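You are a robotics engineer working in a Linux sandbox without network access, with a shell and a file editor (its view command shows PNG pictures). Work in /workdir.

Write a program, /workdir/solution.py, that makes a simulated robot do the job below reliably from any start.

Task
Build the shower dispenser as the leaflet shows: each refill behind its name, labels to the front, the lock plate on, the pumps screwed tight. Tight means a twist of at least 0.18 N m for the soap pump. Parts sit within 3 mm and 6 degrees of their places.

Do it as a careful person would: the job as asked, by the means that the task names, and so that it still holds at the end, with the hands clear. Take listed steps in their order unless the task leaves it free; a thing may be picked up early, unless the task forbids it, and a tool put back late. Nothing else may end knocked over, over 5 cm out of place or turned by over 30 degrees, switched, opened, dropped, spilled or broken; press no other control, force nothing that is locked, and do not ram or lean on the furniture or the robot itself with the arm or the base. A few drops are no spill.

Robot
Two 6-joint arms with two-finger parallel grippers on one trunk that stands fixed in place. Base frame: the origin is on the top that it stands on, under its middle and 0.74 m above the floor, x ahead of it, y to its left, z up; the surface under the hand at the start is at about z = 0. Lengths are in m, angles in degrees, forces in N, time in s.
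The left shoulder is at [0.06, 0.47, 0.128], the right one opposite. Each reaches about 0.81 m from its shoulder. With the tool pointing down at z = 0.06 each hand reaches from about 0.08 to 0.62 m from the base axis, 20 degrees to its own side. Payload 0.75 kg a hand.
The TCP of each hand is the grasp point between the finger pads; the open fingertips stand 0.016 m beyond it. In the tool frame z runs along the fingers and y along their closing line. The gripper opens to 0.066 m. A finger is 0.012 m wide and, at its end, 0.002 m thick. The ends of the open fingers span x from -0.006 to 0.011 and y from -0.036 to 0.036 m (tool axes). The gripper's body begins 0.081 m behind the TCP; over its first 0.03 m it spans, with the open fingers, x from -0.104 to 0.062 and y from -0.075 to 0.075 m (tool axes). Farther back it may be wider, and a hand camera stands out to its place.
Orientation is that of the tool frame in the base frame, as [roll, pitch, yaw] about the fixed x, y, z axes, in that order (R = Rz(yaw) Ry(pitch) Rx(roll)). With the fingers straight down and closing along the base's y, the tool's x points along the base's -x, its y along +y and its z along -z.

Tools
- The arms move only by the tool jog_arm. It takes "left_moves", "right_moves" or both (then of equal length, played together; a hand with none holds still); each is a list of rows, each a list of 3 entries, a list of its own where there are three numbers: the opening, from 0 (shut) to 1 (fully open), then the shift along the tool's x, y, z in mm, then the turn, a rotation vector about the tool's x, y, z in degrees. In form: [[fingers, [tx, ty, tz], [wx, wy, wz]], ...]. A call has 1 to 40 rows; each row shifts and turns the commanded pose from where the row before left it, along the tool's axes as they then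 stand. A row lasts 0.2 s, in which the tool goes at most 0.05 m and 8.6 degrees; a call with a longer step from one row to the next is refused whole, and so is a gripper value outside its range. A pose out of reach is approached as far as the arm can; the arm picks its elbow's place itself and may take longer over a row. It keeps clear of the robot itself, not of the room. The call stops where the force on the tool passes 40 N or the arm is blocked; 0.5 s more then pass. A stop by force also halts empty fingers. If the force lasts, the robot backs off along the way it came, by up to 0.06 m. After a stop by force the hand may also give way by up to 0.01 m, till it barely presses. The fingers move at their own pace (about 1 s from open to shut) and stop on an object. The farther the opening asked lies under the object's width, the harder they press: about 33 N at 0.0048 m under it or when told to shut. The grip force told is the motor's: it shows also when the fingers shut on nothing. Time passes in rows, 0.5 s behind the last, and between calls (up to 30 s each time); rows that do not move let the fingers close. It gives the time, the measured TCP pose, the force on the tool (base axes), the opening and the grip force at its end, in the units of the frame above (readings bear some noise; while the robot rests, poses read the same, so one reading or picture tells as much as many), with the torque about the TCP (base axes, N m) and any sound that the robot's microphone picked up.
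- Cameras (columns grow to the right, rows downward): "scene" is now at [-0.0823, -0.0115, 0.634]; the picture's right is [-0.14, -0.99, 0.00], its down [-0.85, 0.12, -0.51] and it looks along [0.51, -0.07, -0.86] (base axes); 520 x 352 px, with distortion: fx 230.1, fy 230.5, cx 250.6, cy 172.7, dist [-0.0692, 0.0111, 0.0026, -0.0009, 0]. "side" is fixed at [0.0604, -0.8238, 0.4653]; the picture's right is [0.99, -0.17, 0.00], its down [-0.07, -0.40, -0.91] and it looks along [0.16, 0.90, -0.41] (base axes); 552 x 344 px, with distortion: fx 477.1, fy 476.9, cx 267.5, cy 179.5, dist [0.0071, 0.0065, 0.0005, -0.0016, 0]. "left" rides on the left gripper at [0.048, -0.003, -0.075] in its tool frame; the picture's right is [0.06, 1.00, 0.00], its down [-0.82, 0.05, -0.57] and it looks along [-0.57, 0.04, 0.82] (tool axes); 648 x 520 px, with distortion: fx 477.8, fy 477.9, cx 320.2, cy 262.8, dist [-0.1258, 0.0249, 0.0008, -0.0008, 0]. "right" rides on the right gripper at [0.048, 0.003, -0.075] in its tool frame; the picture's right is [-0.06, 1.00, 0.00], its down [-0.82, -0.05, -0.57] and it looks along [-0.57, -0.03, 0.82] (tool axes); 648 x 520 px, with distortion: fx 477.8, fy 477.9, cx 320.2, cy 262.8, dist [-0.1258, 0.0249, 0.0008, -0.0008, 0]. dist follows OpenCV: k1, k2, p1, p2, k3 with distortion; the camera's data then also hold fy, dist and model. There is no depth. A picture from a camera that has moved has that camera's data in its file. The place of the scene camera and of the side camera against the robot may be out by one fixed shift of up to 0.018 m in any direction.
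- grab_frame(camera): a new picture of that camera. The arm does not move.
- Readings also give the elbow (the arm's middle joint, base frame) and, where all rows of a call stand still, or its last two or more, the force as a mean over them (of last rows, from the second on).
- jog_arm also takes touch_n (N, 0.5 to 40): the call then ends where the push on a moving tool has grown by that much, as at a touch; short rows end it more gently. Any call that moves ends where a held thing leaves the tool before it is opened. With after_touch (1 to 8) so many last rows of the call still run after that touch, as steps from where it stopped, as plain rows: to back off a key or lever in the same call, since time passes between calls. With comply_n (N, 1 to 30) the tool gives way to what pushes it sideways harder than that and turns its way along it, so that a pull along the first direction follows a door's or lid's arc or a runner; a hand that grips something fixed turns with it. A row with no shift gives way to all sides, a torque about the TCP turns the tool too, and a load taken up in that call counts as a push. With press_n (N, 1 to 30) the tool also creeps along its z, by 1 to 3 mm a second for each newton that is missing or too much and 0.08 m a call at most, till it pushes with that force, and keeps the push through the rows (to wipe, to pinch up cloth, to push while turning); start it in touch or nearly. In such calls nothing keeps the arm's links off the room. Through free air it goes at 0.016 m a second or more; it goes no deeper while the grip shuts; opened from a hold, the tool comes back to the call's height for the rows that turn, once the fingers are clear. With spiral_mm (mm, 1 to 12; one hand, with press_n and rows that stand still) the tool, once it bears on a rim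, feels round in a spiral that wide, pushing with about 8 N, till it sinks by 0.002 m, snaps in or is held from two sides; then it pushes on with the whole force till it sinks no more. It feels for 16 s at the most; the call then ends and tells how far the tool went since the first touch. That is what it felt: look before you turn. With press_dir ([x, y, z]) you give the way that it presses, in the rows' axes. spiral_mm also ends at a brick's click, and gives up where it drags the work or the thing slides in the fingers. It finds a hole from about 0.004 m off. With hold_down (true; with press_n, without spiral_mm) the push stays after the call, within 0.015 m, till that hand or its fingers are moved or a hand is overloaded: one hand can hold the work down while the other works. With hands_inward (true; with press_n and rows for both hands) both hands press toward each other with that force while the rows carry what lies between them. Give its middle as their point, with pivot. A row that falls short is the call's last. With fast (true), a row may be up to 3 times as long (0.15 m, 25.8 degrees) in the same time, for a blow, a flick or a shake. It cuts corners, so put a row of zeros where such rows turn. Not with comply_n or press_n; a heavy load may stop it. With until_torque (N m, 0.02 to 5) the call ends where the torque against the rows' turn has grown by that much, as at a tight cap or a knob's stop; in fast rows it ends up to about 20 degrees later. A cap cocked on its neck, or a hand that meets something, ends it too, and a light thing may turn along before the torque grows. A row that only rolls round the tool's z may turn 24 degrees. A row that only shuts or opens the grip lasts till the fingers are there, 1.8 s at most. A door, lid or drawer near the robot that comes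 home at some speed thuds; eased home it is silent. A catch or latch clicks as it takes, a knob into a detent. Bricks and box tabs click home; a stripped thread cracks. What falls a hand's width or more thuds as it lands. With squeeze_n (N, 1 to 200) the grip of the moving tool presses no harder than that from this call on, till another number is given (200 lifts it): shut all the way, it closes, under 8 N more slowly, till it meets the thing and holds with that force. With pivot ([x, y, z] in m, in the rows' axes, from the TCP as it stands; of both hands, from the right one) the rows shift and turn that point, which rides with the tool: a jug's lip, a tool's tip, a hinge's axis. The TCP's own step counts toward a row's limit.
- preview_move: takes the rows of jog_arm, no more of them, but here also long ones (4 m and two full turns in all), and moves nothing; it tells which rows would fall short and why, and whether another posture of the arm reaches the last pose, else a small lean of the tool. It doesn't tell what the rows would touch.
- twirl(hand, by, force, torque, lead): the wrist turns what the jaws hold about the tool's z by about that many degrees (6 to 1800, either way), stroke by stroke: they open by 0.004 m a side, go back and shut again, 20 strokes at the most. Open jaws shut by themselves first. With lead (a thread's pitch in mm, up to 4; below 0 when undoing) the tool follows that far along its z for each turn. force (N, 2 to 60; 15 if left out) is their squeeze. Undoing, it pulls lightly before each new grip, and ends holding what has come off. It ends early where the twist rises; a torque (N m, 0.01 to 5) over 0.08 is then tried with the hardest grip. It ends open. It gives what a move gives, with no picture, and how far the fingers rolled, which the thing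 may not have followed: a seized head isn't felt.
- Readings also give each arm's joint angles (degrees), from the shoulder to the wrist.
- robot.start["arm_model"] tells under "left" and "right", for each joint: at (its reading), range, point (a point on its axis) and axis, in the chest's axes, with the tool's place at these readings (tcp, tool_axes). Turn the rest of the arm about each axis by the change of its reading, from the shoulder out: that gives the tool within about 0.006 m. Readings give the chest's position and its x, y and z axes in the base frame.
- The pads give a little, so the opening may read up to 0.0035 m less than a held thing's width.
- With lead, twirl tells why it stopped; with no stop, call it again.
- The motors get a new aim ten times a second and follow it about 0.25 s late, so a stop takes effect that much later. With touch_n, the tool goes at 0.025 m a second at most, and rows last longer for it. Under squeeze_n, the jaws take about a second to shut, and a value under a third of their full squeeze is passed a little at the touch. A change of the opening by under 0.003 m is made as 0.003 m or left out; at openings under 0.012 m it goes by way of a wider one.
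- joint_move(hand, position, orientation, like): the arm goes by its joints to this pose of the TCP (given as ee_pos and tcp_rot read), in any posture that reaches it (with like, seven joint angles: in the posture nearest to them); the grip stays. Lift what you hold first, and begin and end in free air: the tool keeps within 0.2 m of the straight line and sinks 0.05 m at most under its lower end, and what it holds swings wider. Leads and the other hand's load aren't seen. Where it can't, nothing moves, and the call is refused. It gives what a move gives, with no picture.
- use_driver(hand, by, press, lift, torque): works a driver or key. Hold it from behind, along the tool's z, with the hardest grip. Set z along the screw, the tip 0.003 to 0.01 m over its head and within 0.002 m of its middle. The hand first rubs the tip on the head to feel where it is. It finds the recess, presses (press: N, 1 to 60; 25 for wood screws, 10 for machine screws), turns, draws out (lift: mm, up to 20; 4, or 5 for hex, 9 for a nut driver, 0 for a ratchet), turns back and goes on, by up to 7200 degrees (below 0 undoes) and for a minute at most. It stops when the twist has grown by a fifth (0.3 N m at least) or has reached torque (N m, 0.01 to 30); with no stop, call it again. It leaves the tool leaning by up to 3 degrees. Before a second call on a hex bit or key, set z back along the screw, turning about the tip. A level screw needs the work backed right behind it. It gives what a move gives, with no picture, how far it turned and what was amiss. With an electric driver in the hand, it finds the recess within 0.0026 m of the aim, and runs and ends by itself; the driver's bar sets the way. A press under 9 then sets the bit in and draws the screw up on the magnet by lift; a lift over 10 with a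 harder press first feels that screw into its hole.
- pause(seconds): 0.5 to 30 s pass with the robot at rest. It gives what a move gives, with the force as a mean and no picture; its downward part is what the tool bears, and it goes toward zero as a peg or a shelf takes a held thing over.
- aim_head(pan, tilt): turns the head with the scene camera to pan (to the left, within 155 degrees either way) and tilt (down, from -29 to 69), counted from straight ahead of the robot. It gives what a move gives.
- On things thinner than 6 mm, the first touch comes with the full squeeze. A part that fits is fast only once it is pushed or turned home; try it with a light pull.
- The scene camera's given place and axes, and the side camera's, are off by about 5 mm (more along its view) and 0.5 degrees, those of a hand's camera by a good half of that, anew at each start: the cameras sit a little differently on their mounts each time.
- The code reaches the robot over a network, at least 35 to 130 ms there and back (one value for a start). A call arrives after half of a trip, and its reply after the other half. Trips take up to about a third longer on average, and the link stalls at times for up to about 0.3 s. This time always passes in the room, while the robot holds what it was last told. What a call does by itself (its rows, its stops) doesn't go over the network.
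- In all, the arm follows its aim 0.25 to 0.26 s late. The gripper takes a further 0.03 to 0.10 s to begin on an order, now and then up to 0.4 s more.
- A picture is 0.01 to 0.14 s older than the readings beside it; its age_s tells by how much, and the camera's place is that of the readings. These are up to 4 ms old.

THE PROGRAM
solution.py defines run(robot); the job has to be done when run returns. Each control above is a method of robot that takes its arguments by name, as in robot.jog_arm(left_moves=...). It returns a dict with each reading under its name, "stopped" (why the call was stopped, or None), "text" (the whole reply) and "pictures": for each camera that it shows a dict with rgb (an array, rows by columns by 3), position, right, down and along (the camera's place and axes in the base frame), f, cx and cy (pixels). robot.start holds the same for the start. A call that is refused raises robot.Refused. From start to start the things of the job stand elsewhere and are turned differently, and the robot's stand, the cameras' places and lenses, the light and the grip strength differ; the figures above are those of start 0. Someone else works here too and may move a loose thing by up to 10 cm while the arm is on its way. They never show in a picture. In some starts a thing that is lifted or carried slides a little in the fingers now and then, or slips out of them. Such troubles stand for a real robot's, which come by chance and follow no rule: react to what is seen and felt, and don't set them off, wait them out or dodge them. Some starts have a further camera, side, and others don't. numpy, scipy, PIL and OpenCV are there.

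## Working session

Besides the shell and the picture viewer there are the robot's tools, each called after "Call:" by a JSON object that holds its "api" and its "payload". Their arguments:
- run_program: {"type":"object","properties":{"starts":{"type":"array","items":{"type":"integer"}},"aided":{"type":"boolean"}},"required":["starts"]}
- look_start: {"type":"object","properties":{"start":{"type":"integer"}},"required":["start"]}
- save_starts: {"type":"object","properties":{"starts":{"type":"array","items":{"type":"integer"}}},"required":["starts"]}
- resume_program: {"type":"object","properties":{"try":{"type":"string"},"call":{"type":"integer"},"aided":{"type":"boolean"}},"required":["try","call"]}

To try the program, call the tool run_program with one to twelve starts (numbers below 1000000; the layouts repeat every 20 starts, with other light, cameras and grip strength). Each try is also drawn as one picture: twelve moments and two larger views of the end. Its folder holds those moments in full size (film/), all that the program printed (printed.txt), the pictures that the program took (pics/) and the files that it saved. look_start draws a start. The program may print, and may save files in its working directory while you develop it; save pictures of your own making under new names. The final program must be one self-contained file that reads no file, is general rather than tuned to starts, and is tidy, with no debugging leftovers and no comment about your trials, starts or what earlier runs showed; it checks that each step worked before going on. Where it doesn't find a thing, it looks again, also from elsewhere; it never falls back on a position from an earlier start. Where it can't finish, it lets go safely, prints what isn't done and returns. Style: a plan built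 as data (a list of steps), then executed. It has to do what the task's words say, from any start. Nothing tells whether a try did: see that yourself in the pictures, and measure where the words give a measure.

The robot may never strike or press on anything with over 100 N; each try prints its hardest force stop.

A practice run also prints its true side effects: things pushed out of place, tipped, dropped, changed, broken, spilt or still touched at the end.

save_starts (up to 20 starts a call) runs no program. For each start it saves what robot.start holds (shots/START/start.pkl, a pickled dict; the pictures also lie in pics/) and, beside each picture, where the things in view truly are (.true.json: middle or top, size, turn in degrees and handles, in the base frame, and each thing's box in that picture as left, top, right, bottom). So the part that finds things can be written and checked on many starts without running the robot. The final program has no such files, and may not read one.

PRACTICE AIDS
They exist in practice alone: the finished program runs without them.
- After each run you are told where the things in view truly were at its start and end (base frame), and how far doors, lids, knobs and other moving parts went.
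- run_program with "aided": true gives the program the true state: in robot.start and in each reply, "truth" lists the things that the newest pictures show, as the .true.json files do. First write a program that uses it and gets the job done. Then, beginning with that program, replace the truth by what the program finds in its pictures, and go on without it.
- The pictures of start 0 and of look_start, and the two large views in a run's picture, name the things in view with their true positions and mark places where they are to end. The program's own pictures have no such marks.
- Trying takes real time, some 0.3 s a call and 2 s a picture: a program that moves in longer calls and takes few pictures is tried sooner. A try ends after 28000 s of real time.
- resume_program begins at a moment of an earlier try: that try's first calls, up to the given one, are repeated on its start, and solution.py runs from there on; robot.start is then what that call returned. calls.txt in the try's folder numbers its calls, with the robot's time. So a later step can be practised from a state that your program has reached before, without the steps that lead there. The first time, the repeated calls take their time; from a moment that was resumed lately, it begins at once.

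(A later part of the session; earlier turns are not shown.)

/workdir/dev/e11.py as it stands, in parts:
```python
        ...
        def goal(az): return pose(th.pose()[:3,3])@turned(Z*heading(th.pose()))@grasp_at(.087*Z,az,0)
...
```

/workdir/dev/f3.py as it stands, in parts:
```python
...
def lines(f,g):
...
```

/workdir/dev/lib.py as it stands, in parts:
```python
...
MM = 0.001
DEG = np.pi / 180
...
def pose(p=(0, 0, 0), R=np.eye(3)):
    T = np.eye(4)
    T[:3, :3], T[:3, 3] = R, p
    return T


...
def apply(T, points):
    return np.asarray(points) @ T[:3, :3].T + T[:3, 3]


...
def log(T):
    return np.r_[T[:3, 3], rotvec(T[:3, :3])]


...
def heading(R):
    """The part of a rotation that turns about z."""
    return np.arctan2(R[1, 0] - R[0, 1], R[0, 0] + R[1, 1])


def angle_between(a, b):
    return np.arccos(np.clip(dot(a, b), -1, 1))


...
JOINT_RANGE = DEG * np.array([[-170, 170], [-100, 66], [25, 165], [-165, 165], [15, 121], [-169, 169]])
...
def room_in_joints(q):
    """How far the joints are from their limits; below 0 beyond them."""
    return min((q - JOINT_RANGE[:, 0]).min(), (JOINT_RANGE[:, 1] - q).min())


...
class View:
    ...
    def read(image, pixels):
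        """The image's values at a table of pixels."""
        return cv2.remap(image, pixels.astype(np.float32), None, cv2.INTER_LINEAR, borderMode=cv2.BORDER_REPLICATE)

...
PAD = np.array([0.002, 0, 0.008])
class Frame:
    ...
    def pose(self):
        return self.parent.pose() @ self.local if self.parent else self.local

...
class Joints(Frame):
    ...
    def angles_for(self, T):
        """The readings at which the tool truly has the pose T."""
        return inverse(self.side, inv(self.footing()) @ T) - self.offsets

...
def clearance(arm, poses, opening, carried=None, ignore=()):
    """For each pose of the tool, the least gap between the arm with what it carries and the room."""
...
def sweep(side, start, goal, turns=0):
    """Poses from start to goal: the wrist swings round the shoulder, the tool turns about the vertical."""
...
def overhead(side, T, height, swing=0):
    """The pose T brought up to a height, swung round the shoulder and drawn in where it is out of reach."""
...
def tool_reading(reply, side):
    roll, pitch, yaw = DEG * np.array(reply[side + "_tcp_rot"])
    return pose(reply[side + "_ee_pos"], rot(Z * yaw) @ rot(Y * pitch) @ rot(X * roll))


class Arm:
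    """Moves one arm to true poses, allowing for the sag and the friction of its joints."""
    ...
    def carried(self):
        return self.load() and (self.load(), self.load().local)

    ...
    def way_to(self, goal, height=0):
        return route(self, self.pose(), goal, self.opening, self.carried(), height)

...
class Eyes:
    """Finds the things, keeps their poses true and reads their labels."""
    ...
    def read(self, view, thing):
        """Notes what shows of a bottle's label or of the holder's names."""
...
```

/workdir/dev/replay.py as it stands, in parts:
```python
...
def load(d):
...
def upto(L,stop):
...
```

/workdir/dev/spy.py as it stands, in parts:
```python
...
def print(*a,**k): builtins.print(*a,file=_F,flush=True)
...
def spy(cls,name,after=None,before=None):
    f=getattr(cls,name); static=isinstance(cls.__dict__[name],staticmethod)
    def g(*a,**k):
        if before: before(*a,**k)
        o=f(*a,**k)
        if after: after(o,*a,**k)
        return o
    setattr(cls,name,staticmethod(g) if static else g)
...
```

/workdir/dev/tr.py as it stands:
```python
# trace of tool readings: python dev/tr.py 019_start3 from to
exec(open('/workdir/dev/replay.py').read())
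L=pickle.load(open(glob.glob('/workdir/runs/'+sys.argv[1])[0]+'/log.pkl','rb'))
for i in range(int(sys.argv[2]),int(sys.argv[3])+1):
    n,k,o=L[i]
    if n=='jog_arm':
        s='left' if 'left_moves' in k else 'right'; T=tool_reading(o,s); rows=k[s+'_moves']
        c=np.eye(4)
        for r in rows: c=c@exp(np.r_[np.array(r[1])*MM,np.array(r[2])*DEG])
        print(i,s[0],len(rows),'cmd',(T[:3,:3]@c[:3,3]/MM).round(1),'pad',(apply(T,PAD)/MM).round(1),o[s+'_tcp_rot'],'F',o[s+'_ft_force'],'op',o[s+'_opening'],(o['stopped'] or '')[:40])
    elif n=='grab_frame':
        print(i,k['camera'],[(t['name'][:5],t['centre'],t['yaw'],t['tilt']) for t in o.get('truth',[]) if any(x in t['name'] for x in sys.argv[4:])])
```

```bash
cd /workdir; python dev/tr.py 020_start10 352 384 pump | cut -c1-330; sed -n 138,152p runs/020_start10/spy.txt | cut -c1-250
```

```text
352 left [('soap ', [0.267, -0.307, 0.07], 27.0, 2), ('soap ', [0.324, -0.278, 0.07], 27.0, 2), ('soap ', [0.352, 0.061, 0.104], -168.0, 0), ('pump ', [0.321, -0.27, 0.037], -63.0, 0)]
353 l 5 cmd [-20.7  29.7  97.1] pad [331.8  76.7 268.3] [177.5, -0.1, 92.6] F [0.8, -0.1, -3.6] op 0.0486 
354 l 19 cmd [-304.8   96.8   -6.2] pad [326.1 395.8 275.3] [178.3, 1.7, 164.5] F [5.5, -2.1, 3.3] op 0.0486 
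355 l 2 cmd [ 6.3 -6.8 -3.7] pad [328.4 392.9 270.4] [177.7, 0.7, 165.0] F [-4.5, 2.3, -4.6] op 0.0486 
356 r 24 cmd [ -76.5 -111.9 -109. ] pad [ 328.4 -268.4  148.3] [176.5, 12.5, -7.8] F [-5.3, -4.6, -3.4] op 0.0486 
357 right [('soap ', [0.267, -0.307, 0.07], 27.0, 2), ('soap ', [0.324, -0.278, 0.07], 27.0, 2), ('soap ', [0.352, 0.061, 0.104], -168.0, 0), ('pump ', [0.321, -0.27, 0.037], -63.0, 0)]
358 scene [('soap ', [0.267, -0.307, 0.07], 27.0, 2), ('soap ', [0.324, -0.278, 0.07], 27.0, 2), ('soap ', [0.352, 0.061, 0.104], -168.0, 0), ('pump ', [0.321, -0.27, 0.037], -63.0, 0)]
359 r 4 cmd [ -6.7  -5.3 -25.7] pad [ 326.2 -270.7  136.6] [-176.1, 8.0, -3.2] F [4.2, 2.6, 16.7] op 0.0486 
360 r 2 cmd [ -5.9   0.6 -18.8] pad [ 326.8 -271.   136.1] [-176.1, 7.8, -3.0] F [-2.0, -2.8, 36.9] op 0.0486 
361 r 2 cmd [-3.5 -1.  -8.4] pad [ 326.9 -270.6  136.6] [-176.1, 7.7, -2.8] F [-0.6, -0.3, 3.8] op 0.0483 stopped in row 2 (right hand): the force
362 r 5 cmd [ 2.5 -1.9 24.3] pad [ 325.  -274.4  156.3] [-178.2, 11.1, -2.6] F [-2.2, -1.5, -4.1] op 0.0486 
363 r 6 cmd [  5.8   2.9 103.9] pad [ 326.3 -275.1  262.7] [-179.4, 12.6, -2.0] F [-6.7, -3.4, -5.3] op 0.0486 
364 r 25 cmd [-34.7 110.9  18.7] pad [ 328.7 -390.3  275.1] [177.2, -1.2, -163.5] F [6.3, 1.4, 4.1] op 0.0486 
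365 r 2 cmd [-1.7  2.9 -1.5] pad [ 326.7 -390.2  273.8] [177.2, -1.7, -163.8] F [3.7, -0.6, 2.2] op 0.0486 
366 r 25 cmd [ -61.9  -99.3 -131.6] pad [ 325.4 -271.4  146.5] [-178.0, 10.4, -3.1] F [1.0, 0.4, 3.4] op 0.0486 
367 right [('soap ', [0.266, -0.307, 0.07], 27.0, 2), ('soap ', [0.324, -0.278, 0.07], 18.0, 4), ('soap ', [0.352, 0.061, 0.104], -168.0, 0), ('pump ', [0.321, -0.27, 0.037], -63.0, 0)]
368 scene [('soap ', [0.266, -0.307, 0.07], 27.0, 2), ('soap ', [0.324, -0.278, 0.07], 18.0, 4), ('soap ', [0.352, 0.061, 0.104], -168.0, 0), ('pump ', [0.321, -0.27, 0.037], -63.0, 0)]
369 r 4 cmd [ -0.7  -2.7 -23.7] pad [ 326.5 -271.4  138.8] [-174.9, 11.9, -10.3] F [2.0, 1.2, 31.6] op 0.0489 
370 r 2 cmd [-1.3 -1.7 -9.6] pad [ 326.7 -271.4  139. ] [-174.6, 12.0, -10.7] F [0.2, 0.5, 1.9] op 0.0486 stopped in row 2 (right hand): the force
371 r 5 cmd [ 6.8 -5.6 34.6] pad [ 330.1 -276.4  167. ] [-175.4, 13.3, -10.6] F [-0.3, 0.5, -4.4] op 0.0486 
372 r 6 cmd [ 2.6  1.7 97.6] pad [ 330.7 -277.7  270.1] [-175.7, 13.4, -9.7] F [-6.0, -3.8, -5.6] op 0.0486 
373 r 24 cmd [-44.6 102.7  22.3] pad [ 327.7 -389.9  274.8] [176.9, -1.6, -163.5] F [4.0, 0.8, 2.2] op 0.0486 
374 r 2 cmd [ 0.5  2.5 -1.7] pad [ 328.8 -390.8  272.6] [177.3, -1.2, -163.6] F [5.9, 1.3, 4.8] op 0.0486 
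375 r 20 cmd [ -53.   -79.8 -133.8] pad [ 271.1 -303.5  150. ] [179.3, 14.0, -32.7] F [1.7, 1.2, 3.3] op 0.0486 
376 right [('soap ', [0.267, -0.307, 0.07], 27.0, 2), ('soap ', [0.323, -0.278, 0.07], 17.0, 4), ('soap ', [0.352, 0.061, 0.104], -168.0, 0), ('pump ', [0.321, -0.27, 0.037], -63.0, 0)]
377 scene [('soap ', [0.267, -0.307, 0.07], 27.0, 2), ('soap ', [0.323, -0.278, 0.07], 17.0, 4), ('soap ', [0.352, 0.061, 0.104], -168.0, 0), ('pump ', [0.321, -0.27, 0.037], -63.0, 0)]
378 r 4 cmd [ -3.4   0.1 -24.5] pad [ 267.9 -303.6  126.4] [179.5, 13.9, -32.8] F [1.7, 0.0, 3.6] op 0.0486 
379 right [('soap ', [0.267, -0.307, 0.07], 27.0, 2), ('soap ', [0.323, -0.278, 0.07], 17.0, 4), ('soap ', [0.352, 0.061, 0.104], -168.0, 0), ('pump ', [0.321, -0.27, 0.037], -63.0, 0)]
380 r 4 cmd [ -4.2   2.1 -24.9] pad [ 264.2 -301.6  101.2] [179.5, 14.1, -32.8] F [1.6, -1.0, 3.5] op 0.0486 
381 r 2 cmd [0. 0. 0.] pad [ 263.7 -301.   101.1] [179.6, 14.2, -32.6] F [-0.5, -0.7, 4.8] op 0.03 
382 r 8 cmd [ 3.1 -1.7 83.9] pad [ 261.7 -302.2  176.6] [179.4, 14.5, -32.0] F [0.1, 0.6, -4.6] op 0.03 
383 right [('soap ', [0.265, -0.308, 0.145], 28.0, 2), ('soap ', [0.323, -0.278, 0.07], 17.0, 4), ('soap ', [0.352, 0.061, 0.104], -168.0, 0), ('pump ', [0.321, -0.27, 0.037], -63.0, 0)]
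384 r 6 cmd [ 3.1  1.2 95.2] pad [ 263.3 -303.1  275.1] [179.2, 14.5, -31.3] F [-4.7, -3.0, -5.1] op 0.03 
#352   stroke ['left'] now 787 guess 793 z 31.6 tight True [0.4, 0.53, 0.38, 0.34, 0.33, 0.29, 0.28, 0.22, 0.25, 0.15, 0.15]
#352 t=512 cpu=64 STEP set a pump on the conditioner
#352  pick pump right tilt 10
#357   see *pump 0.54{1.0 3.4 -4.0 29.2 t2/2} pump  0.89 holde 0.73 pump 0.82
  # 361 jog_arm STOP stopped in row 2 (right hand): the force on the tool passed its limit at 44 N (the readings are from after the stop); the commanded pose is now the measured one
set a pump on the conditioner: stopped in row 2 (right hand): the force on the tool passed its limit at 44 N (the readings are from after the stop); the commanded pose is now the measured one
#365  pick pump right tilt 10
#367   see *pump 0.52{1.0 3.0 -4.0 30.2 t2/4} holde 0.68 pump  0.90 pump 0.82
  # 370 jog_arm STOP stopped in row 2 (right hand): the force on the tool passed its limit at 45 N (the readings are from after the stop); the commanded pose is now the measured one
set a pump on the conditioner: stopped in row 2 (right hand): the force on the tool passed its limit at 45 N (the readings are from after the stop); the commanded pose is now the measured one
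#374  pick pump right tilt 10
#376   see *pump 0.70{-1.0 -0.2 -1.5 0.1 t1/2} pump 0.64 holde 0.71
#379   see *pump 0.73{-0.9 -0.3 -1.5 0.2 t1/2} pump 0.62
#383   see *pump 0.58{0.3 -0.1 -0.1 -0.7 t2/2} holde 0.77
#383   picked 0.03 in hand [-1.42  0.58  1.39  0.24  0.83 -0.01]
```

```bash
cd /workdir; cat > tmp/q1.py <<'E'
exec(open('/workdir/dev/replay.py').read())
L=load('020_start10')
tr=Eyes.track
def g(s,view,doubted=()):
    o=tr(s,view,doubted)
    p=[p for p in s.room.pumps if p.place and p.parent is s.room.stand]
    print(s.robot.i,' | '.join('%s %s y%.0f t%.0f sd%.0f'%('%.2f'%o[t] if t in o else '-   ',(t.local[:3,3]/MM).round(1),heading(t.pose())/DEG,angle_between(t.pose()[:3,2],Z)/DEG,np.sqrt(s.room.covariance[t.index,t.index][5,5])/DEG) for t in p)) if any(t in o for t in p) else 0
    return o
Eyes.track=g
job=upto(L,358)
E
python tmp/q1.py | cut -c1-220 | awk 'NR<16 || NR%4==0'
```

```text
12 0.76 [  1.3 -64.4  12.1] y27 t1 sd0 | 0.91 [ 0.2  0.6 11.9] y28 t2 sd1 | 0.90 [ 0.1 66.3 12. ] y28 t2 sd1
14 0.77 [  1.6 -65.1  12.1] y27 t1 sd0 | 0.91 [ 0.2  0.5 11.9] y28 t2 sd0 | 0.83 [ 0.1 66.4 12. ] y28 t2 sd1
25 0.50 [  0.8 -65.8  10.7] y26 t1 sd0 | 0.68 [-0.3  0.1 10.4] y27 t2 sd0 | 0.72 [-0.3 66.4 10.2] y27 t2 sd1
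31 -    [  0.8 -65.8  10.8] y26 t1 sd0 | -    [-0.3  0.1 10.5] y27 t2 sd0 | 0.77 [-0.1 66.5 10.3] y27 t1 sd0
41 0.77 [  0.9 -65.7  10.7] y26 t1 sd0 | 0.73 [-0.2  0.3 10.5] y27 t1 sd0 | 0.72 [ 0.  66.6 10.3] y27 t1 sd0
44 0.77 [  1.  -65.8  10.7] y26 t1 sd0 | 0.71 [-0.1  0.3 10.4] y27 t1 sd0 | 0.74 [ 0.2 66.7 10.3] y27 t1 sd0
48 0.76 [  1.1 -65.8  10.5] y26 t1 sd0 | 0.64 [-0.   0.2 10.5] y27 t1 sd0 | 0.69 [ 0.3 66.8 10.3] y27 t1 sd0
52 -    [  1.1 -65.9  10.5] y26 t1 sd0 | 0.39 [-0.   0.1 10.5] y27 t1 sd0 | -    [ 0.3 66.6 10.3] y27 t1 sd0
63 -    [  1.  -66.   10.5] y26 t1 sd0 | 0.41 [-0.   0.  10.5] y27 t1 sd0 | -    [ 0.3 66.5 10.3] y27 t1 sd0
72 0.56 [  0.9 -66.2  10.5] y26 t1 sd0 | 0.68 [ 4.2 -4.6 10.6] y61 t5 sd7 | -    [ 0.3 66.4 10.3] y26 t1 sd0
75 0.59 [  0.6 -66.8  10.5] y25 t1 sd0 | 0.68 [ 3.8 -4.6 10.9] y55 t5 sd3 | -    [ 0.3 66.3 10.2] y26 t1 sd0
87 -    [  0.6 -66.7  10.5] y25 t1 sd0 | 0.52 [ 4.3 -4.6 11. ] y55 t5 sd3 | -    [ 0.3 66.4 10.2] y26 t1 sd0
91 -    [  0.6 -66.7  10.5] y25 t1 sd0 | 0.92 [ 4.1 -4.5 11. ] y55 t5 sd3 | -    [ 0.3 66.3 10.2] y26 t1 sd0
95 0.68 [  0.5 -67.   10.5] y25 t1 sd0 | 0.69 [ 3.8 -4.3 11. ] y53 t4 sd3 | -    [ 0.2 66.4 10.1] y26 t1 sd0
107 0.70 [  0.5 -67.2  10.4] y26 t1 sd0 | 0.69 [ 3.6 -4.  11.1] y51 t4 sd2 | 0.57 [ 0. 66. 10.] y26 t1 sd0
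151 -    [  0.4 -67.   10.3] y26 t1 sd0 | 0.69 [ 4.5 -4.5 10.7] y51 t4 sd2 | 0.82 [-0.2 66.4  9.8] y27 t1 sd0
357 0.82 [  0.4 -66.9  10.3] y27 t1 sd0 | 0.54 [1.1 1.5 7.6] y56 t2 sd1
```

View /workdir/runs/020_start10/v357.jpg

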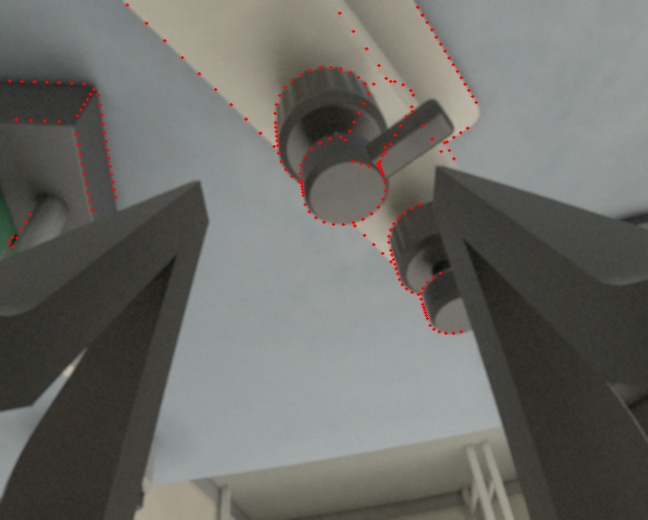

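```bash
cd /workdir; cat > tmp/q2.py <<'E'
exec(open('/workdir/dev/replay.py').read())
import lib
def why(arm,goal,height=0):
    start=arm.pose(); opening=arm.opening; carried=arm.carried()
    ends = clearance(arm, [start, goal], opening, carried)
    first = arm.joints.angles_for(start)
    print(' start',start[:3,3]/MM,first/DEG,'goal',goal[:3,3]/MM,arm.joints.angles_for(goal)/DEG,'ends',ends/MM)
    spare = min(room_in_joints(first), 0) - 2 * DEG
    for swing, rise in itertools.product((0, 0.15, -0.15), (None, 0, 0.04, 0.08, 0.12, 0.17)):
        stops = [start, goal]
        if rise is not None:
            level = max(start[2, 3], goal[2, 3], height) + rise
            stops[1:1] = [overhead(arm.side, start, level), overhead(arm.side, goal, level, swing)]
        elif swing: continue
        best=None
        for turns in (0, 1, -1):
            legs = [sweep(arm.side, a, b, turns * (i == len(stops) // 2 - 1)) for i, (a, b) in enumerate(itertools.pairwise(stops))]
            poses = sum(legs, [])
            angles = np.array([first] + [arm.joints.angles_for(T) for T in poses])
            r=np.minimum(angles-JOINT_RANGE[:,0],JOINT_RANGE[:,1]-angles)
            c=(r.min()/DEG,np.unravel_index(r.argmin(),r.shape),abs(np.diff(angles, axis=0)).max()/DEG,poses,[len(l) for l in legs])
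            if best is None or c[0]>best[0]: best=c
        gaps = clearance(arm, best[3], opening, carried)
        if swing==0: print('  ',swing,rise,'room %.1f'%best[0],[int(x) for x in best[1]],'jump %.0f'%best[2],'gap %.0f at %d'%(gaps.min()/MM,gaps.argmin()),best[4])
tv=Arm.travel
def travel(s,goal,height=0):
    if s.way_to(goal,height) is None: print('#',s.robot.i,s.side); why(s,goal,height)
    return tv(s,goal,height)
Arm.travel=travel
job=upto(load(sys.argv[1]),int(sys.argv[2]))
E
(python tmp/q2.py 020_start11 250 > tmp/o1; ) & (python tmp/q2.py 020_start7 215 >tmp/o2; python tmp/q2.py 020_start8 330 >tmp/o3); wait; cat tmp/o1 tmp/o2 tmp/o3 | cut -c1-230
```

```text
# 40 left
 start [489.93 457.9  175.39] [  2.08  24.55  67.07  -8.55 102.9   92.43] goal [330. 390. 280.] [-15.64 -14.56  95.6   -2.27  98.44  -2.37] ends [34.01 80.  ]
   0 None room 18.1 [0, 4] jump 8 gap 46 at 0 [12]
   0 0 room -5.8 [5, 4] jump 9 gap 34 at 0 [5, 12, 1]
   0 0.04 room -10.9 [6, 4] jump 8 gap 39 at 0 [6, 12, 2]
   0 0.08 room -16.3 [8, 4] jump 8 gap 42 at 0 [8, 12, 4]
   0 0.12 room -22.2 [11, 4] jump 9 gap 44 at 0 [11, 12, 5]
   0 0.17 room -30.8 [14, 4] jump 15 gap 47 at 0 [14, 12, 7]
put the body wash behind its name: no clear way was found
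# 41 left
 start [499.65 461.17 216.26] [  2.49  27.29  54.77  -8.88 112.14  91.27] goal [330. 390. 280.] [-15.64 -14.56  95.6   -2.27  98.44  -2.37] ends [24.7 80. ]
   0 None room 8.9 [0, 4] jump 8 gap 37 at 0 [12]
   0 0 room -5.8 [3, 4] jump 9 gap 27 at 0 [3, 12, 1]
   0 0.04 room -10.7 [5, 4] jump 8 gap 33 at 0 [5, 12, 2]
   0 0.08 room -16.0 [7, 4] jump 8 gap 36 at 0 [7, 12, 4]
   0 0.12 room -21.9 [9, 4] jump 9 gap 38 at 0 [9, 12, 5]
   0 0.17 room -30.6 [13, 4] jump 15 gap 40 at 0 [13, 12, 7]
# 41 left
 start [499.65 461.17 216.26] [  2.49  27.29  54.77  -8.88 112.14  91.27] goal [330. 390. 280.] [-15.64 -14.56  95.6   -2.27  98.44  -2.37] ends [24.7 80. ]
   0 None room 8.9 [0, 4] jump 8 gap 37 at 0 [12]
   0 0 room -5.8 [3, 4] jump 9 gap 27 at 0 [3, 12, 1]
   0 0.04 room -10.7 [5, 4] jump 8 gap 33 at 0 [5, 12, 2]
   0 0.08 room -16.0 [7, 4] jump 8 gap 36 at 0 [7, 12, 4]
   0 0.12 room -21.9 [9, 4] jump 9 gap 38 at 0 [9, 12, 5]
   0 0.17 room -30.6 [13, 4] jump 15 gap 40 at 0 [13, 12, 7]
put the body wash behind its name: no clear way was found
put the lock plate on: the lock plate slipped out of the fingers
# 248 right
 start [ 412.45 -302.65  177.43] [10.94 11.06 91.08 29.08 89.38 68.64] goal [354.97  29.99 238.46] [  67.63   30.6    49.97  -24.3    76.84 -133.31] ends [12.21 14.  ]
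   0 None room 4.4 [15, 4] jump 6 gap -1 at 9 [38]
   0 0 room -2.7 [17, 4] jump 6 gap 14 at 41 [3, 38, 1]
   0 0.04 room -10.8 [19, 4] jump 8 gap 14 at 44 [5, 38, 2]
   0 0.08 room -10.2 [22, 5] jump 354 gap 14 at 32 [6, 23, 4]
   0 0.12 room -8.4 [23, 5] jump 354 gap 14 at 35 [8, 22, 6]
   0 0.17 room -10.9 [24, 5] jump 354 gap 14 at 38 [10, 20, 9]
set a pump on the shampoo: no clear way was found
replay ends at 251 jog_arm
# 212 right
 start [ 291.26 -296.35  179.25] [ 56.51 -10.34 115.34 -30.1   81.36 100.84] goal [338.86  85.29 240.74] [ 63.23  44.66  22.41   0.07  84.58 -10.63] ends [10.84 14.  ]
   0 None room -2.6 [17, 2] jump 15 gap -3 at 7 [17]
   0 0 room -2.6 [21, 2] jump 14 gap 14 at 20 [3, 17, 1]
   0 0.04 room -2.6 [25, 2] jump 7 gap 14 at 24 [5, 17, 3]
   0 0.08 room -2.6 [28, 2] jump 6 gap 14 at 27 [6, 17, 5]
   0 0.12 room -2.6 [32, 2] jump 6 gap 14 at 31 [8, 17, 7]
   0 0.17 room -2.6 [37, 2] jump 8 gap 14 at 36 [10, 17, 10]
set a pump on the body wash: no clear way was found
replay ends at 216 jog_arm
# 327 right
 start [ 386.83 -234.04  179.97] [ 22.66   4.01 100.27  27.49  72.59  90.34] goal [367.13  32.05 239.69] [  68.18   35.95   40.88  -30.19   82.45 -131.91] ends [13.16 14.  ]
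   0 None room 3.2 [19, 4] jump 7 gap -9 at 5 [40]
   0 0 room -2.7 [22, 4] jump 7 gap 14 at 43 [3, 40, 1]
   0 0.04 room -8.4 [16, 5] jump 353 gap 14 at 25 [4, 20, 2]
   0 0.08 room -9.5 [18, 5] jump 353 gap 14 at 28 [6, 19, 4]
   0 0.12 room -9.8 [19, 5] jump 353 gap 14 at 31 [8, 18, 6]
   0 0.17 room -11.3 [20, 5] jump 353 gap 14 at 34 [10, 16, 9]
set a pump on the conditioner: no clear way was found
replay ends at 331 jog_arm
```

```bash
cd /workdir; python - <<'E'
import pickle,glob
L=pickle.load(open('runs/020_start7/log.pkl','rb'))
for j in L[0][2]['arm_model']['left']['joints'] if 'joints' in L[0][2]['arm_model']['left'] else [L[0][2]['arm_model']['left']]: print(j)
E
grep -n "" runs/020_start7/spy.txt | sed -n '/#198/,/#262/p' | cut -c1-200 | head -40; ls runs/020_start7/v2[0-4]*
```

```text
{'at': [51.87, 16.93, 0.0, 66.36, 0.09, 98.08, 51.47], 'range': [[-175.0, 175.0], [-104.0, 70.0], [0.0, 0.0], [2.0, 178.0], [-175.0, 175.0], [-105.0, 126.0], [-175.0, 175.0]], 'point': [[0.06, 0.47, -0.048], [0.06, 0.47, 0.0], [0.06, 0.47, 0.0], [0.1491, 0.3565, 0.2697], [0.2717, 0.2002, 0.293], [0.3331, 0.1221, 0.3047], [0.3314, 0.1239, 0.2]], 'axis': [[0.0, 0.0, -1.0], [0.7867, 0.6174, 0.0], [0.0, 0.0, 0.0], [0.7867, 0.6174, 0.0], [-0.6132, 0.7813, -0.1168], [0.7868, 0.6173, -0.0015], [0.016, -0.0179, 0.9997]], 'slides': [False, False, False, False, False, False, False], 'tcp': [0.33, 0.1256, 0.105], 'tool_axes': [[-0.9999, 0.0063, 0.0153], [0.0066, 0.9998, 0.0178], [-0.0152, 0.0179, -0.9997]]}
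100:#198   see *lock  0.75{-5.9 1.8 1.3 0.2 t1/0} pump 0.80 pump 0.77 pump 0.79 pump  0.57 shamp 0.82 condi 0.93 holde 0.93
101:#198   set [ 0.95  0.19  2.35 -0.1  -0.48 -0.05]
102:#198 t=278 cpu=44 STEP set a pump on the body wash
103:#198  pick pump right tilt 30
104:#205   see *pump 0.71{-5.2 -2.8 -3.0 -0.1 t1/2} pump  0.47 pump 0.85
105:#208   see *pump 0.70{-5.3 -2.4 -3.0 -0.2 t1/2} pump  0.50 pump 0.75
106:#212   see *pump 0.59{-3.2 -1.7 -2.3 -1.4 t1/2} pump 0.86 pump  0.08 pump 0.84
107:#212   picked 0.0292 in hand [ 3.18 -2.42  1.43 -1.62 -2.23 -1.75]
108:#212  set_down pump on body wash [339.59  87.17  52.06]
109:set a pump on the body wash: no clear way was found
110:#216  set_down pump on pump stand [ 294.27 -296.34   12.81]
111:#218   see *pump 0.57{-5.0 2.1 -2.6 -1.9 t1/3} lock  0.73 body  0.65 pump 0.59 holde 0.77 condi 0.23
112:#219   vague 0.99
113:#222   see *pump 0.57{-4.5 2.5 -2.5 -1.5 t1/3} lock  0.71 pump 0.70 body  0.67 holde 0.79 condi 0.58
114:#222   lower from [-0.5   0.56 77.46 -0.37 -0.19 -0.26]
115:#230   lowered [ 3.35 -4.24 58.09 -1.55 -0.95  0.11] [1.3, 2.4, 18.2]
116:#231   see lock  0.61 *pump 0.59{-4.2 3.9 -3.0 -1.0 t1/3} pump 0.70 body  0.68 condi 0.72 holde 0.78
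117:#232   vague 1.92
118:#235   see *pump 0.59{-4.4 3.1 -3.4 -1.2 t1/3} lock  0.76 pump 0.81 body  0.69 holde 0.81 condi 0.25
119:#235   lower from [ 0.41 -0.18 76.56 -0.29  0.15 -0.03]
120:#244   lowered [ 2.72 -3.66 57.6  -1.74 -0.65  0.09] [2.6, 1.4, 13.8]
121:#245   see *pump 0.62{-4.0 4.6 -3.1 -0.9 t2/3} lock  0.71 pump 0.77 body  0.71 holde 0.81 condi 0.70
122:#246   vague 1.93
123:#249   see *pump 0.62{-3.7 3.7 -2.5 -1.2 t1/4} lock  0.66 pump 0.84 body  0.69 holde 0.85
124:#249   lower from [-0.41 -0.13 77.38 -0.22  0.14 -0.06]
125:#258   lowered [ 2.75 -3.37 57.51 -1.73 -0.66 -0.2 ] [1.6, 2.3, 16.3]
126:#259   see *pump 0.59{-3.8 4.3 -3.3 -0.4 t1/3} pump 0.77 lock  0.79 body  0.68 condi 0.67 holde 0.81
127:#260   vague 1.93
128:#264   see *pump 0.59{-4.4 4.3 -3.2 -1.3 t1/4} lock  0.62 pump 0.83 body  0.70 holde 0.85
129:#264   lower from [ 2.45 -0.97 74.72  0.38  0.03 -0.13]
130:#273   lowered [ 2.6  -2.86 57.5  -1.18 -1.09  0.36] [-2.7, 1.3, 17.0]
131:#274   see *pump 0.59{-4.2 4.2 -3.3 -1.1 t1/3} pump 0.77 lock  0.77 body  0.66 holde 0.84 condi 0.58
132:#275   vague 1.95
133:#280   see *pump 0.59{-4.3 4.1 -3.1 -1.2 t1/4} pump 0.83 lock  0.71 body  0.69 holde 0.87
134:#280   lower from [ 0.68 -1.94 77.79 -0.29  0.32 -0.34]
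135:#289   lowered [ 2.55 -3.64 57.31 -1.7  -0.84 -0.37] [0.2, -0.7, 19.3]
136:#290   see *pump 0.59{-3.9 4.5 -3.3 -1.8 t2/3} pump 0.78 lock  0.73 body  0.68 holde 0.85
137:#291   vague 1.95
138:#298   see *pump 0.61{-4.2 5.1 -3.0 -2.6 t0/4} pump 0.84 body  0.71 lock  0.77 holde 0.87
139:#298   lower from [ 2.14  1.82 74.91  0.08  0.15  0.34]
runs/020_start7/v205.jpg
runs/020_start7/v208.jpg
runs/020_start7/v212.jpg
runs/020_start7/v218.jpg
runs/020_start7/v222.jpg
runs/020_start7/v231.jpg
runs/020_start7/v235.jpg
runs/020_start7/v245.jpg
runs/020_start7/v249.jpg
```

```bash
cd /workdir; grep -h "tight True" runs/018*/spy.txt runs/019*/spy.txt runs/020*/spy.txt | awk '{print $5}' | sort -n | tr '\n' ' '; echo; python dev/tr.py 020_start12 236 258 soap | cut -c1-260; grep -n "" runs/020_start12/spy.txt | sed -n '/#194/,/#290/p' | cut -c1-160 | head -30
```

```text
724 726 727 728 728 728 728 728 729 729 729 729 729 729 729 729 729 729 729 730 730 731 743 744 744 744 745 787 855 910 
236 r 6 cmd [-23.   -8.4  62.4] pad [340.3  19.6 192. ] [-179.4, -30.8, 17.4] F [1.7, 3.5, -3.1] op 0.0484 
237 right [('soap ', [0.273, -0.298, 0.07], -8.0, 2), ('soap ', [0.337, -0.307, 0.07], -8.0, 2), ('soap ', [0.364, 0.02, 0.11], -85.0, 0)]
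238 l 2 cmd [0. 0. 0.] pad [328.1 390.5 270.9] [179.7, -1.9, 158.7] F [-4.9, 1.2, -3.3] op 0.0487 
239 r 5 cmd [ 1.  -0.9 76.1] pad [340.   16.8 283.1] [-178.7, -31.4, 16.8] F [-4.2, -11.6, -6.5] op 0.0484 
240 r 29 cmd [ 11.  406.6  63.1] pad [ 328.3 -395.1  271.5] [-178.7, 2.2, -166.4] F [5.4, 1.2, 4.1] op 0.0484 
241 r 2 cmd [ 5.9  4.3 -0.7] pad [ 331.6 -393.7  270.6] [-177.6, 1.4, -166.4] F [-4.6, -2.6, -4.1] op 0.0484 
242 l 21 cmd [ 332.3 -169.4  -48.2] pad [373.   23.6 187.5] [-176.1, 1.1, -144.5] F [-7.0, 12.1, -5.0] op 0.0487 
243 left [('soap ', [0.273, -0.298, 0.07], -8.0, 2), ('soap ', [0.337, -0.307, 0.07], -8.0, 2), ('soap ', [0.364, 0.02, 0.11], -85.0, 0)]
244 l 2 cmd [3.4 6.6 6.8] pad [376.   26.7 182.7] [-176.3, 0.3, -143.7] F [10.4, -13.7, 4.3] op 0.0487 
245 l 2 cmd [-4.6 -2.5  4.7] pad [373.7  27.  186.2] [-176.5, 0.3, -143.8] F [-1.0, 1.2, -2.2] op 0.0487 
246 l 5 cmd [  2.9   4.5 -51.8] pad [375.4  25.4 150.1] [179.6, 0.3, -143.8] F [-3.6, 4.3, -0.5] op 0.0487 
247 l 2 cmd [-1.4  2.8 -9.9] pad [375.3  28.2 141.2] [177.9, 0.3, -143.7] F [-2.2, 1.8, 0.6] op 0.0487 
248 l 2 cmd [-4.8 -2.6  8.6] pad [373.   28.1 135.3] [177.4, 0.4, -143.9] F [9.3, -12.0, 1.8] op 0.0487 
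249 l 2 cmd [5.9 0.4 6.1] pad [375.5  27.6 137.6] [177.9, 0.4, -143.8] F [3.9, -6.3, -2.0] op 0.0487 
250 l 2 cmd [-4.1 -3.4  0.5] pad [374.8  26.8 138.2] [178.0, 0.3, -143.9] F [0.6, 1.0, -2.7] op 0.0487 
251 l 2 cmd [0. 0. 0.] pad [374.5  26.2 140.4] [178.4, 0.4, -144.0] F [4.6, -5.7, -0.2] op 0.0296 
252 l 37 cmd [-4.2 -1.7 -7.6] pad [373.6  26.1 138.2] [-178.7, 1.2, -38.9] F [8.2, -11.9, 2.8] op 0.0296 
253 l 2 cmd [0. 0. 0.] pad [373.7  26.9 137.1] [-178.7, 1.5, -38.9] F [6.8, -10.5, 2.4] op 0.0487 
254 l 6 cmd [-7.1 -0.3 54.9] pad [372.9  27.1 185.8] [-179.7, -1.8, -38.9] F [0.4, -0.7, -3.4] op 0.0487 
255 left [('soap ', [0.273, -0.298, 0.07], -8.0, 2), ('soap ', [0.337, -0.307, 0.07], -8.0, 2), ('soap ', [0.373, 0.015, 0.108], 19.0, 0)]
256 l 3 cmd [-13.2  18.7  41.3] pad [358.8  46.  227.3] [-179.6, -1.8, -39.0] F [0.8, -1.7, -4.3] op 0.0487 
257 l 40 cmd [-7.8  6.3 -8.7] pad [343.9  36.9 232.5] [-179.5, -4.5, -124.9] F [-1.6, 1.4, 0.3] op 0.0487 
258 l 9 cmd [10.4 16.8 -0.2] pad [365.6  37.3 225.7] [-178.4, -4.1, -69.8] F [0.1, -0.4, -1.2] op 0.0487 
98:#194   see *lock  0.74{-0.4 1.2 1.5 0.2 t1/0} holde 0.93 shamp 0.85 condi 0.91
99:#194   set [-0.39 -0.32  2.    0.04  0.55  0.08]
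100:#194 t=288 cpu=46 STEP set a pump on the shampoo
101:#194  pick pump right tilt 30
102:#198   see pump  0.84 pump 0.85 *pump 0.77{-1.6 0.6 -0.1 -0.0 t2/2}
103:#201   see pump  0.91 *pump 0.76{-1.7 0.5 0.0 -0.0 t2/2} pump 0.87
104:#205   see pump  0.82 *pump 0.71{-1.2 0.1 1.9 0.7 t1/1} pump 0.91 holde 0.82
105:#205   picked 0.0296 in hand [-0.47 -1.59 -0.37 -1.54  0.07  0.43]
106:#205  set_down pump on shampoo [370.89  21.85  52.16]
107:#210   see *pump 0.64{-3.5 1.5 3.4 -1.2 t2/2}
108:#211   vague 2.76
109:#211   peek
110:#214   see pump 0.68 *holde 0.65{0.1 0.6 -0.1 0.2 t0/0} lock  0.81
111:#222   see *pump 0.80{-0.4 1.3 1.3 -0.2 t4/4}
112:#222   lower from [ 3.81  7.   85.77  4.14 -1.17  0.64]
113:#233   lowered [-1.89  1.55  0.82  0.73  0.75  0.3 ] [1.6, 5.3, 8.6]
114:#234   see holde 0.98 *pump 0.86{0.3 0.5 1.1 -0.6 t0/0} lock  0.72
115:#237   see *pump 0.69{0.6 1.9 0.6 -0.8 t1/0} holde 0.91 lock  0.70
116:#237   set [-0.9   1.15  0.52  0.79  0.72  0.13]
117:#237 t=347 cpu=51 STEP screw the shampoo pump tight
118:#243   see *pump 0.77{0.8 1.6 0.5 -0.6 t1/0} lock  0.77
119:#255   see *pump 0.75{-0.5 0.4 0.6 -0.3 t0/0} lock  0.85
120:#255   stroke ['left'] now 256 guess 255 z 36.5 tight False []
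121:#260   see *pump 0.80{-0.4 0.3 0.9 -0.5 t0/0} holde 0.77 lock  0.70
122:#269   see *pump 0.74{0.4 -0.0 0.9 -0.9 t0/0} lock  0.87
123:#269   stroke ['left'] now 588 guess 586 z 33.8 tight False []
124:#273   see *pump 0.79{0.5 0.2 0.7 -0.9 t0/0} lock  0.89 holde 0.93
125:#283   see *pump 0.78{1.0 -0.2 0.8 -0.1 t0/0} lock  0.78 holde 0.88
126:#283   stroke ['left'] now 699 guess 700 z 32.7 tight False []
127:#287   see *pump 0.74{0.8 -0.1 0.6 0.1 t0/0} lock  0.77grep: runs/018*/spy.txt: No such file or directory
```

```bash
cd /workdir; cat > tmp/q3.py <<'E'
exec(open('/workdir/dev/replay.py').read())
import re
for d in sorted(glob.glob('runs/019*')+glob.glob('runs/020*')):
    L=pickle.load(open(d+'/log.pkl','rb')); lines=open(d+'/spy.txt').read().split('\n')
    for i,l in enumerate(lines):
        if 'STEP screw' in l:
            n=int(l.split()[0][1:]); low=[x for x in lines[:i] if 'lowered' in x][-1]; m=int(low.split()[0][1:])
            fin=next(x for x in lines[i:] if 'tight True' in x).split()[4]
            first=next(x for x in lines[i:] if ' stroke ' in x); f=int(first.split()[0][1:])
            sd=[x for x in lines[:i] if 'set_down' in x][-1]; p=np.array(sd.split('[')[1].rstrip(']').split(),float)*MM
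            def tr(k):
                t=min([t for t in L[k][2]['truth'] if t['name']=='soap pump'],key=lambda t:np.linalg.norm(t['centre'][:2]-p[:2])); return '%d/%d/%d'%(t['centre'][2]*1000,t['yaw'],t['tilt'])
            side='left' if 'left_moves' in L[m][1] else 'right'
            k=next(k for k in range(n,f) if L[k][0]=='jog_arm' and 'until_torque' in L[k][1]); s2='left' if 'left_moves' in L[k][1] else 'right'
            dz=[(apply(tool_reading(L[j][2],s2),PAD)[2]/MM).round(1) for j in (k-2,k-1,k)]
            print(d[5:],fin,'| lowered',low.split('lowered')[1].split(']')[0],'Fz',[L[j][2][side+'_ft_force'][2] for j in range(m-2,m+1)],tr(m+1),tr(n),tr(f),'|',s2[0],L[k-1][2][s2+'_ft_force'],*dz)
E
python tmp/q3.py | sort -k2 -n
```

```text
020_start4 724 | lowered  [-0.5   2.61  0.26  0.93  0.8  -0.14 Fz [2.7, 1.9, 5.7] 110/-96/0 110/-96/0 109/110/0 | r [5.3, 5.1, 4.2] 134.4 133.9 136.9
020_start7 726 | lowered  [-0.59 -1.6   0.81 -0.92 -0.31  0.27 Fz [2.0, 7.4, 11.4] 110/111/0 110/111/0 107/148/0 | r [6.6, 7.9, 0.2] 137.1 137.3 134.9
019_start15 727 | lowered  [ 0.87 -0.34  0.13 -0.51 -0.47  0.36 Fz [2.9, 1.8, 5.4] 110/96/0 110/96/0 108/-167/0 | l [5.9, -7.9, 0.0] 145.6 146.5 144.1
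019_start1 728 | lowered  [ 0.28 -0.54 -0.49 -0.61 -0.08  0.29 Fz [2.1, 11.4, 12.5] 110/113/0 110/113/0 107/159/0 | r [2.3, 2.8, -0.9] 140.8 140.5 138.3
019_start2 728 | lowered  [-0.    0.93  1.38  0.69  0.36  0.09 Fz [2.2, 1.7, 11.3] 110/-60/0 110/-60/0 107/-21/0 | r [-5.1, -9.9, -0.5] 142.3 142.4 140.2
019_start3 728 | lowered  [-0.14  2.5   1.9   1.19  0.68  0.45 Fz [3.9, 6.4, 8.8] 110/-76/1 110/-76/0 107/-37/0 | r [0.9, 0.5, 3.6] 139.3 137.9 135.9
020_start11 728 | lowered  [-1.91  1.37  1.15  0.59  0.6   0.22 Fz [1.6, 4.5, 8.6] 110/-82/0 110/-82/0 108/16/0 | l [8.8, -12.8, 2.7] 138.4 139.5 136.8
020_start8 728 | lowered  [-1.52  0.8   2.    0.79  0.22  0.55 Fz [0.9, 3.1, 6.3] 110/-86/0 110/-86/0 108/18/0 | l [-6.3, 6.0, -0.1] 142.4 142.7 140.6
019_start1 729 | lowered  [ 1.5  -1.67 -0.59 -0.47 -0.38 -0.1  Fz [1.5, 9.6, 10.9] 110/113/1 110/113/0 109/-44/0 | l [-8.2, 13.0, 0.4] 140.2 140.4 141.9
019_start2 729 | lowered  [-0.11  2.95  0.45  1.04  0.23  0.05 Fz [2.6, 4.1, 8.0] 110/-60/0 110/-60/0 107/-22/0 | r [-2.3, -3.4, -0.3] 143.1 143.3 140.6
019_start3 729 | lowered  [-0.23  2.31 -0.58  1.22  0.34 -0.02 Fz [2.4, 12.1, 12.2] 110/-76/0 110/-76/0 107/-46/0 | r [-5.0, -4.4, 0.3] 139.9 139.9 138.0
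020_start10 729 | lowered  [-1.04  0.87 -0.85  0.34  0.73 -0.29 Fz [2.9, 10.4, 12.4] 110/-98/0 110/-98/0 107/-45/0 | r [-2.3, -5.5, 1.6] 140.7 139.9 137.7
020_start11 729 | lowered  [-0.42  0.58 -0.31  0.59  0.39  0.09 Fz [2.1, 9.3, 12.0] 110/-80/0 110/-80/0 107/-33/0 | r [6.3, 9.0, -0.3] 137.2 137.1 135.3
020_start11 729 | lowered  [-0.98  0.48 -0.85  0.58  0.4  -0.01 Fz [1.0, 3.5, 9.9] 110/-82/0 110/-82/0 107/-43/0 | r [2.0, 0.3, 4.6] 139.2 138.2 135.8
020_start12 729 | lowered  [-0.97  0.3  -0.96  0.27  0.43 -0.14 Fz [2.5, 12.1, 13.4] 110/-86/0 110/-86/0 107/-55/0 | r [3.9, 5.8, 0.2] 137.0 137.1 134.7
020_start4 729 | lowered  [-0.6   2.06 -2.26  0.76  0.57 -0.09 Fz [2.7, 7.1, 7.7] 110/-96/0 110/-96/0 107/-50/0 | r [-1.5, -2.9, 2.2] 136.1 136.2 133.2
020_start4 729 | lowered  [0.79 1.05 0.71 0.71 0.3  0.16 Fz [1.2, 3.5, 3.2] 110/-97/1 110/-96/0 108/23/0 | l [-8.4, 7.7, -0.2] 142.4 142.2 140.3
020_start7 729 | lowered  [ 1.59 -0.41 -0.68 -0.27 -0.35 -0.13 Fz [3.0, 4.4, 9.5] 110/113/0 110/113/0 110/88/0 | l [-3.4, 6.1, 0.9] 140.9 139.8 139.7
020_start7 729 | lowered  [ 2.   -1.11 -1.45 -0.62 -0.6  -0.12 Fz [2.5, 6.5, 7.1] 110/114/0 110/114/0 108/-153/0 | l [-5.4, 7.5, 0.6] 140.4 140.4 137.9
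019_start15 730 | lowered  [ 2.03 -0.31  0.43 -0.21 -0.98 -0.14 Fz [1.5, 3.1, 3.0] 110/95/0 110/95/0 108/-160/0 | l [1.7, -3.3, 6.5] 144.3 142.9 140.6
019_start2 730 | lowered  [ 0.18  0.89 -0.99  0.35  0.07 -0.11 Fz [5.3, 5.9, 11.3] 110/-61/0 110/-61/0 107/-24/0 | r [5.9, 8.7, 0.8] 140.0 138.8 136.8
020_start8 731 | lowered  [-1.95  1.49  0.06  0.91  1.05 -0.01 Fz [3.0, 9.4, 5.8] 110/-86/0 110/-86/0 107/-49/0 | r [5.0, 8.9, 0.8] 137.0 137.4 134.9
019_start15 743 | lowered  [-0.06  0.81  0.28  0.13 -0.15  0.43 Fz [1.2, 1.8, 0.0] 110/96/0 110/96/0 108/140/0 | r [-3.6, -5.8, 0.3] 139.0 138.7 136.5
020_start10 744 | lowered  [-1.65  0.06  0.59  0.37  0.76 -0.37 Fz [2.9, 0.7, 11.2] 110/-102/0 110/-102/0 108/-48/0 | r [1.1, 1.6, 0.4] 139.6 140.4 138.0
020_start12 744 | lowered  [-1.46  1.   -1.    0.6   0.69  0.08 Fz [2.5, 5.8, 11.2] 110/-85/0 110/-85/0 108/-47/0 | r [0.4, -0.4, 0.6] 137.6 136.8 134.2
020_start12 744 | lowered  [-1.89  1.55  0.82  0.73  0.75  0.3  Fz [2.4, 8.4, 8.6] 110/-85/0 110/-85/0 108/19/0 | l [4.6, -5.7, -0.2] 138.2 140.4 138.2
020_start8 745 | lowered  [ 0.34 -1.22  0.33  0.63  0.86  0.15 Fz [8.3, 8.0, 5.1] 110/-86/1 110/-85/0 108/12/0 | l [-2.4, 3.3, -0.6] 143.3 145.1 142.5
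020_start10 787 | lowered  [-0.79  0.69  0.61  0.39  0.68 -0.03 Fz [3.8, 5.6, 6.8] 110/-101/1 110/-101/0 108/11/0 | l [-2.1, -0.1, 0.5] 139.8 139.9 138.4
019_start1 855 | lowered  [ 0.53 -1.53 -1.09 -0.79 -0.31  0.22 Fz [3.3, 7.8, 11.4] 110/112/0 110/112/0 108/157/0 | r [-0.7, 0.0, -0.2] 141.8 142.1 141.1
019_start3 910 | lowered  [ 0.82  1.69 -0.99  0.84  0.22 -0.22 Fz [2.0, 2.8, 7.5] 110/-77/0 110/-77/0 109/-46/0 | r [3.6, 3.9, -0.4] 138.5 138.6 137.7
```

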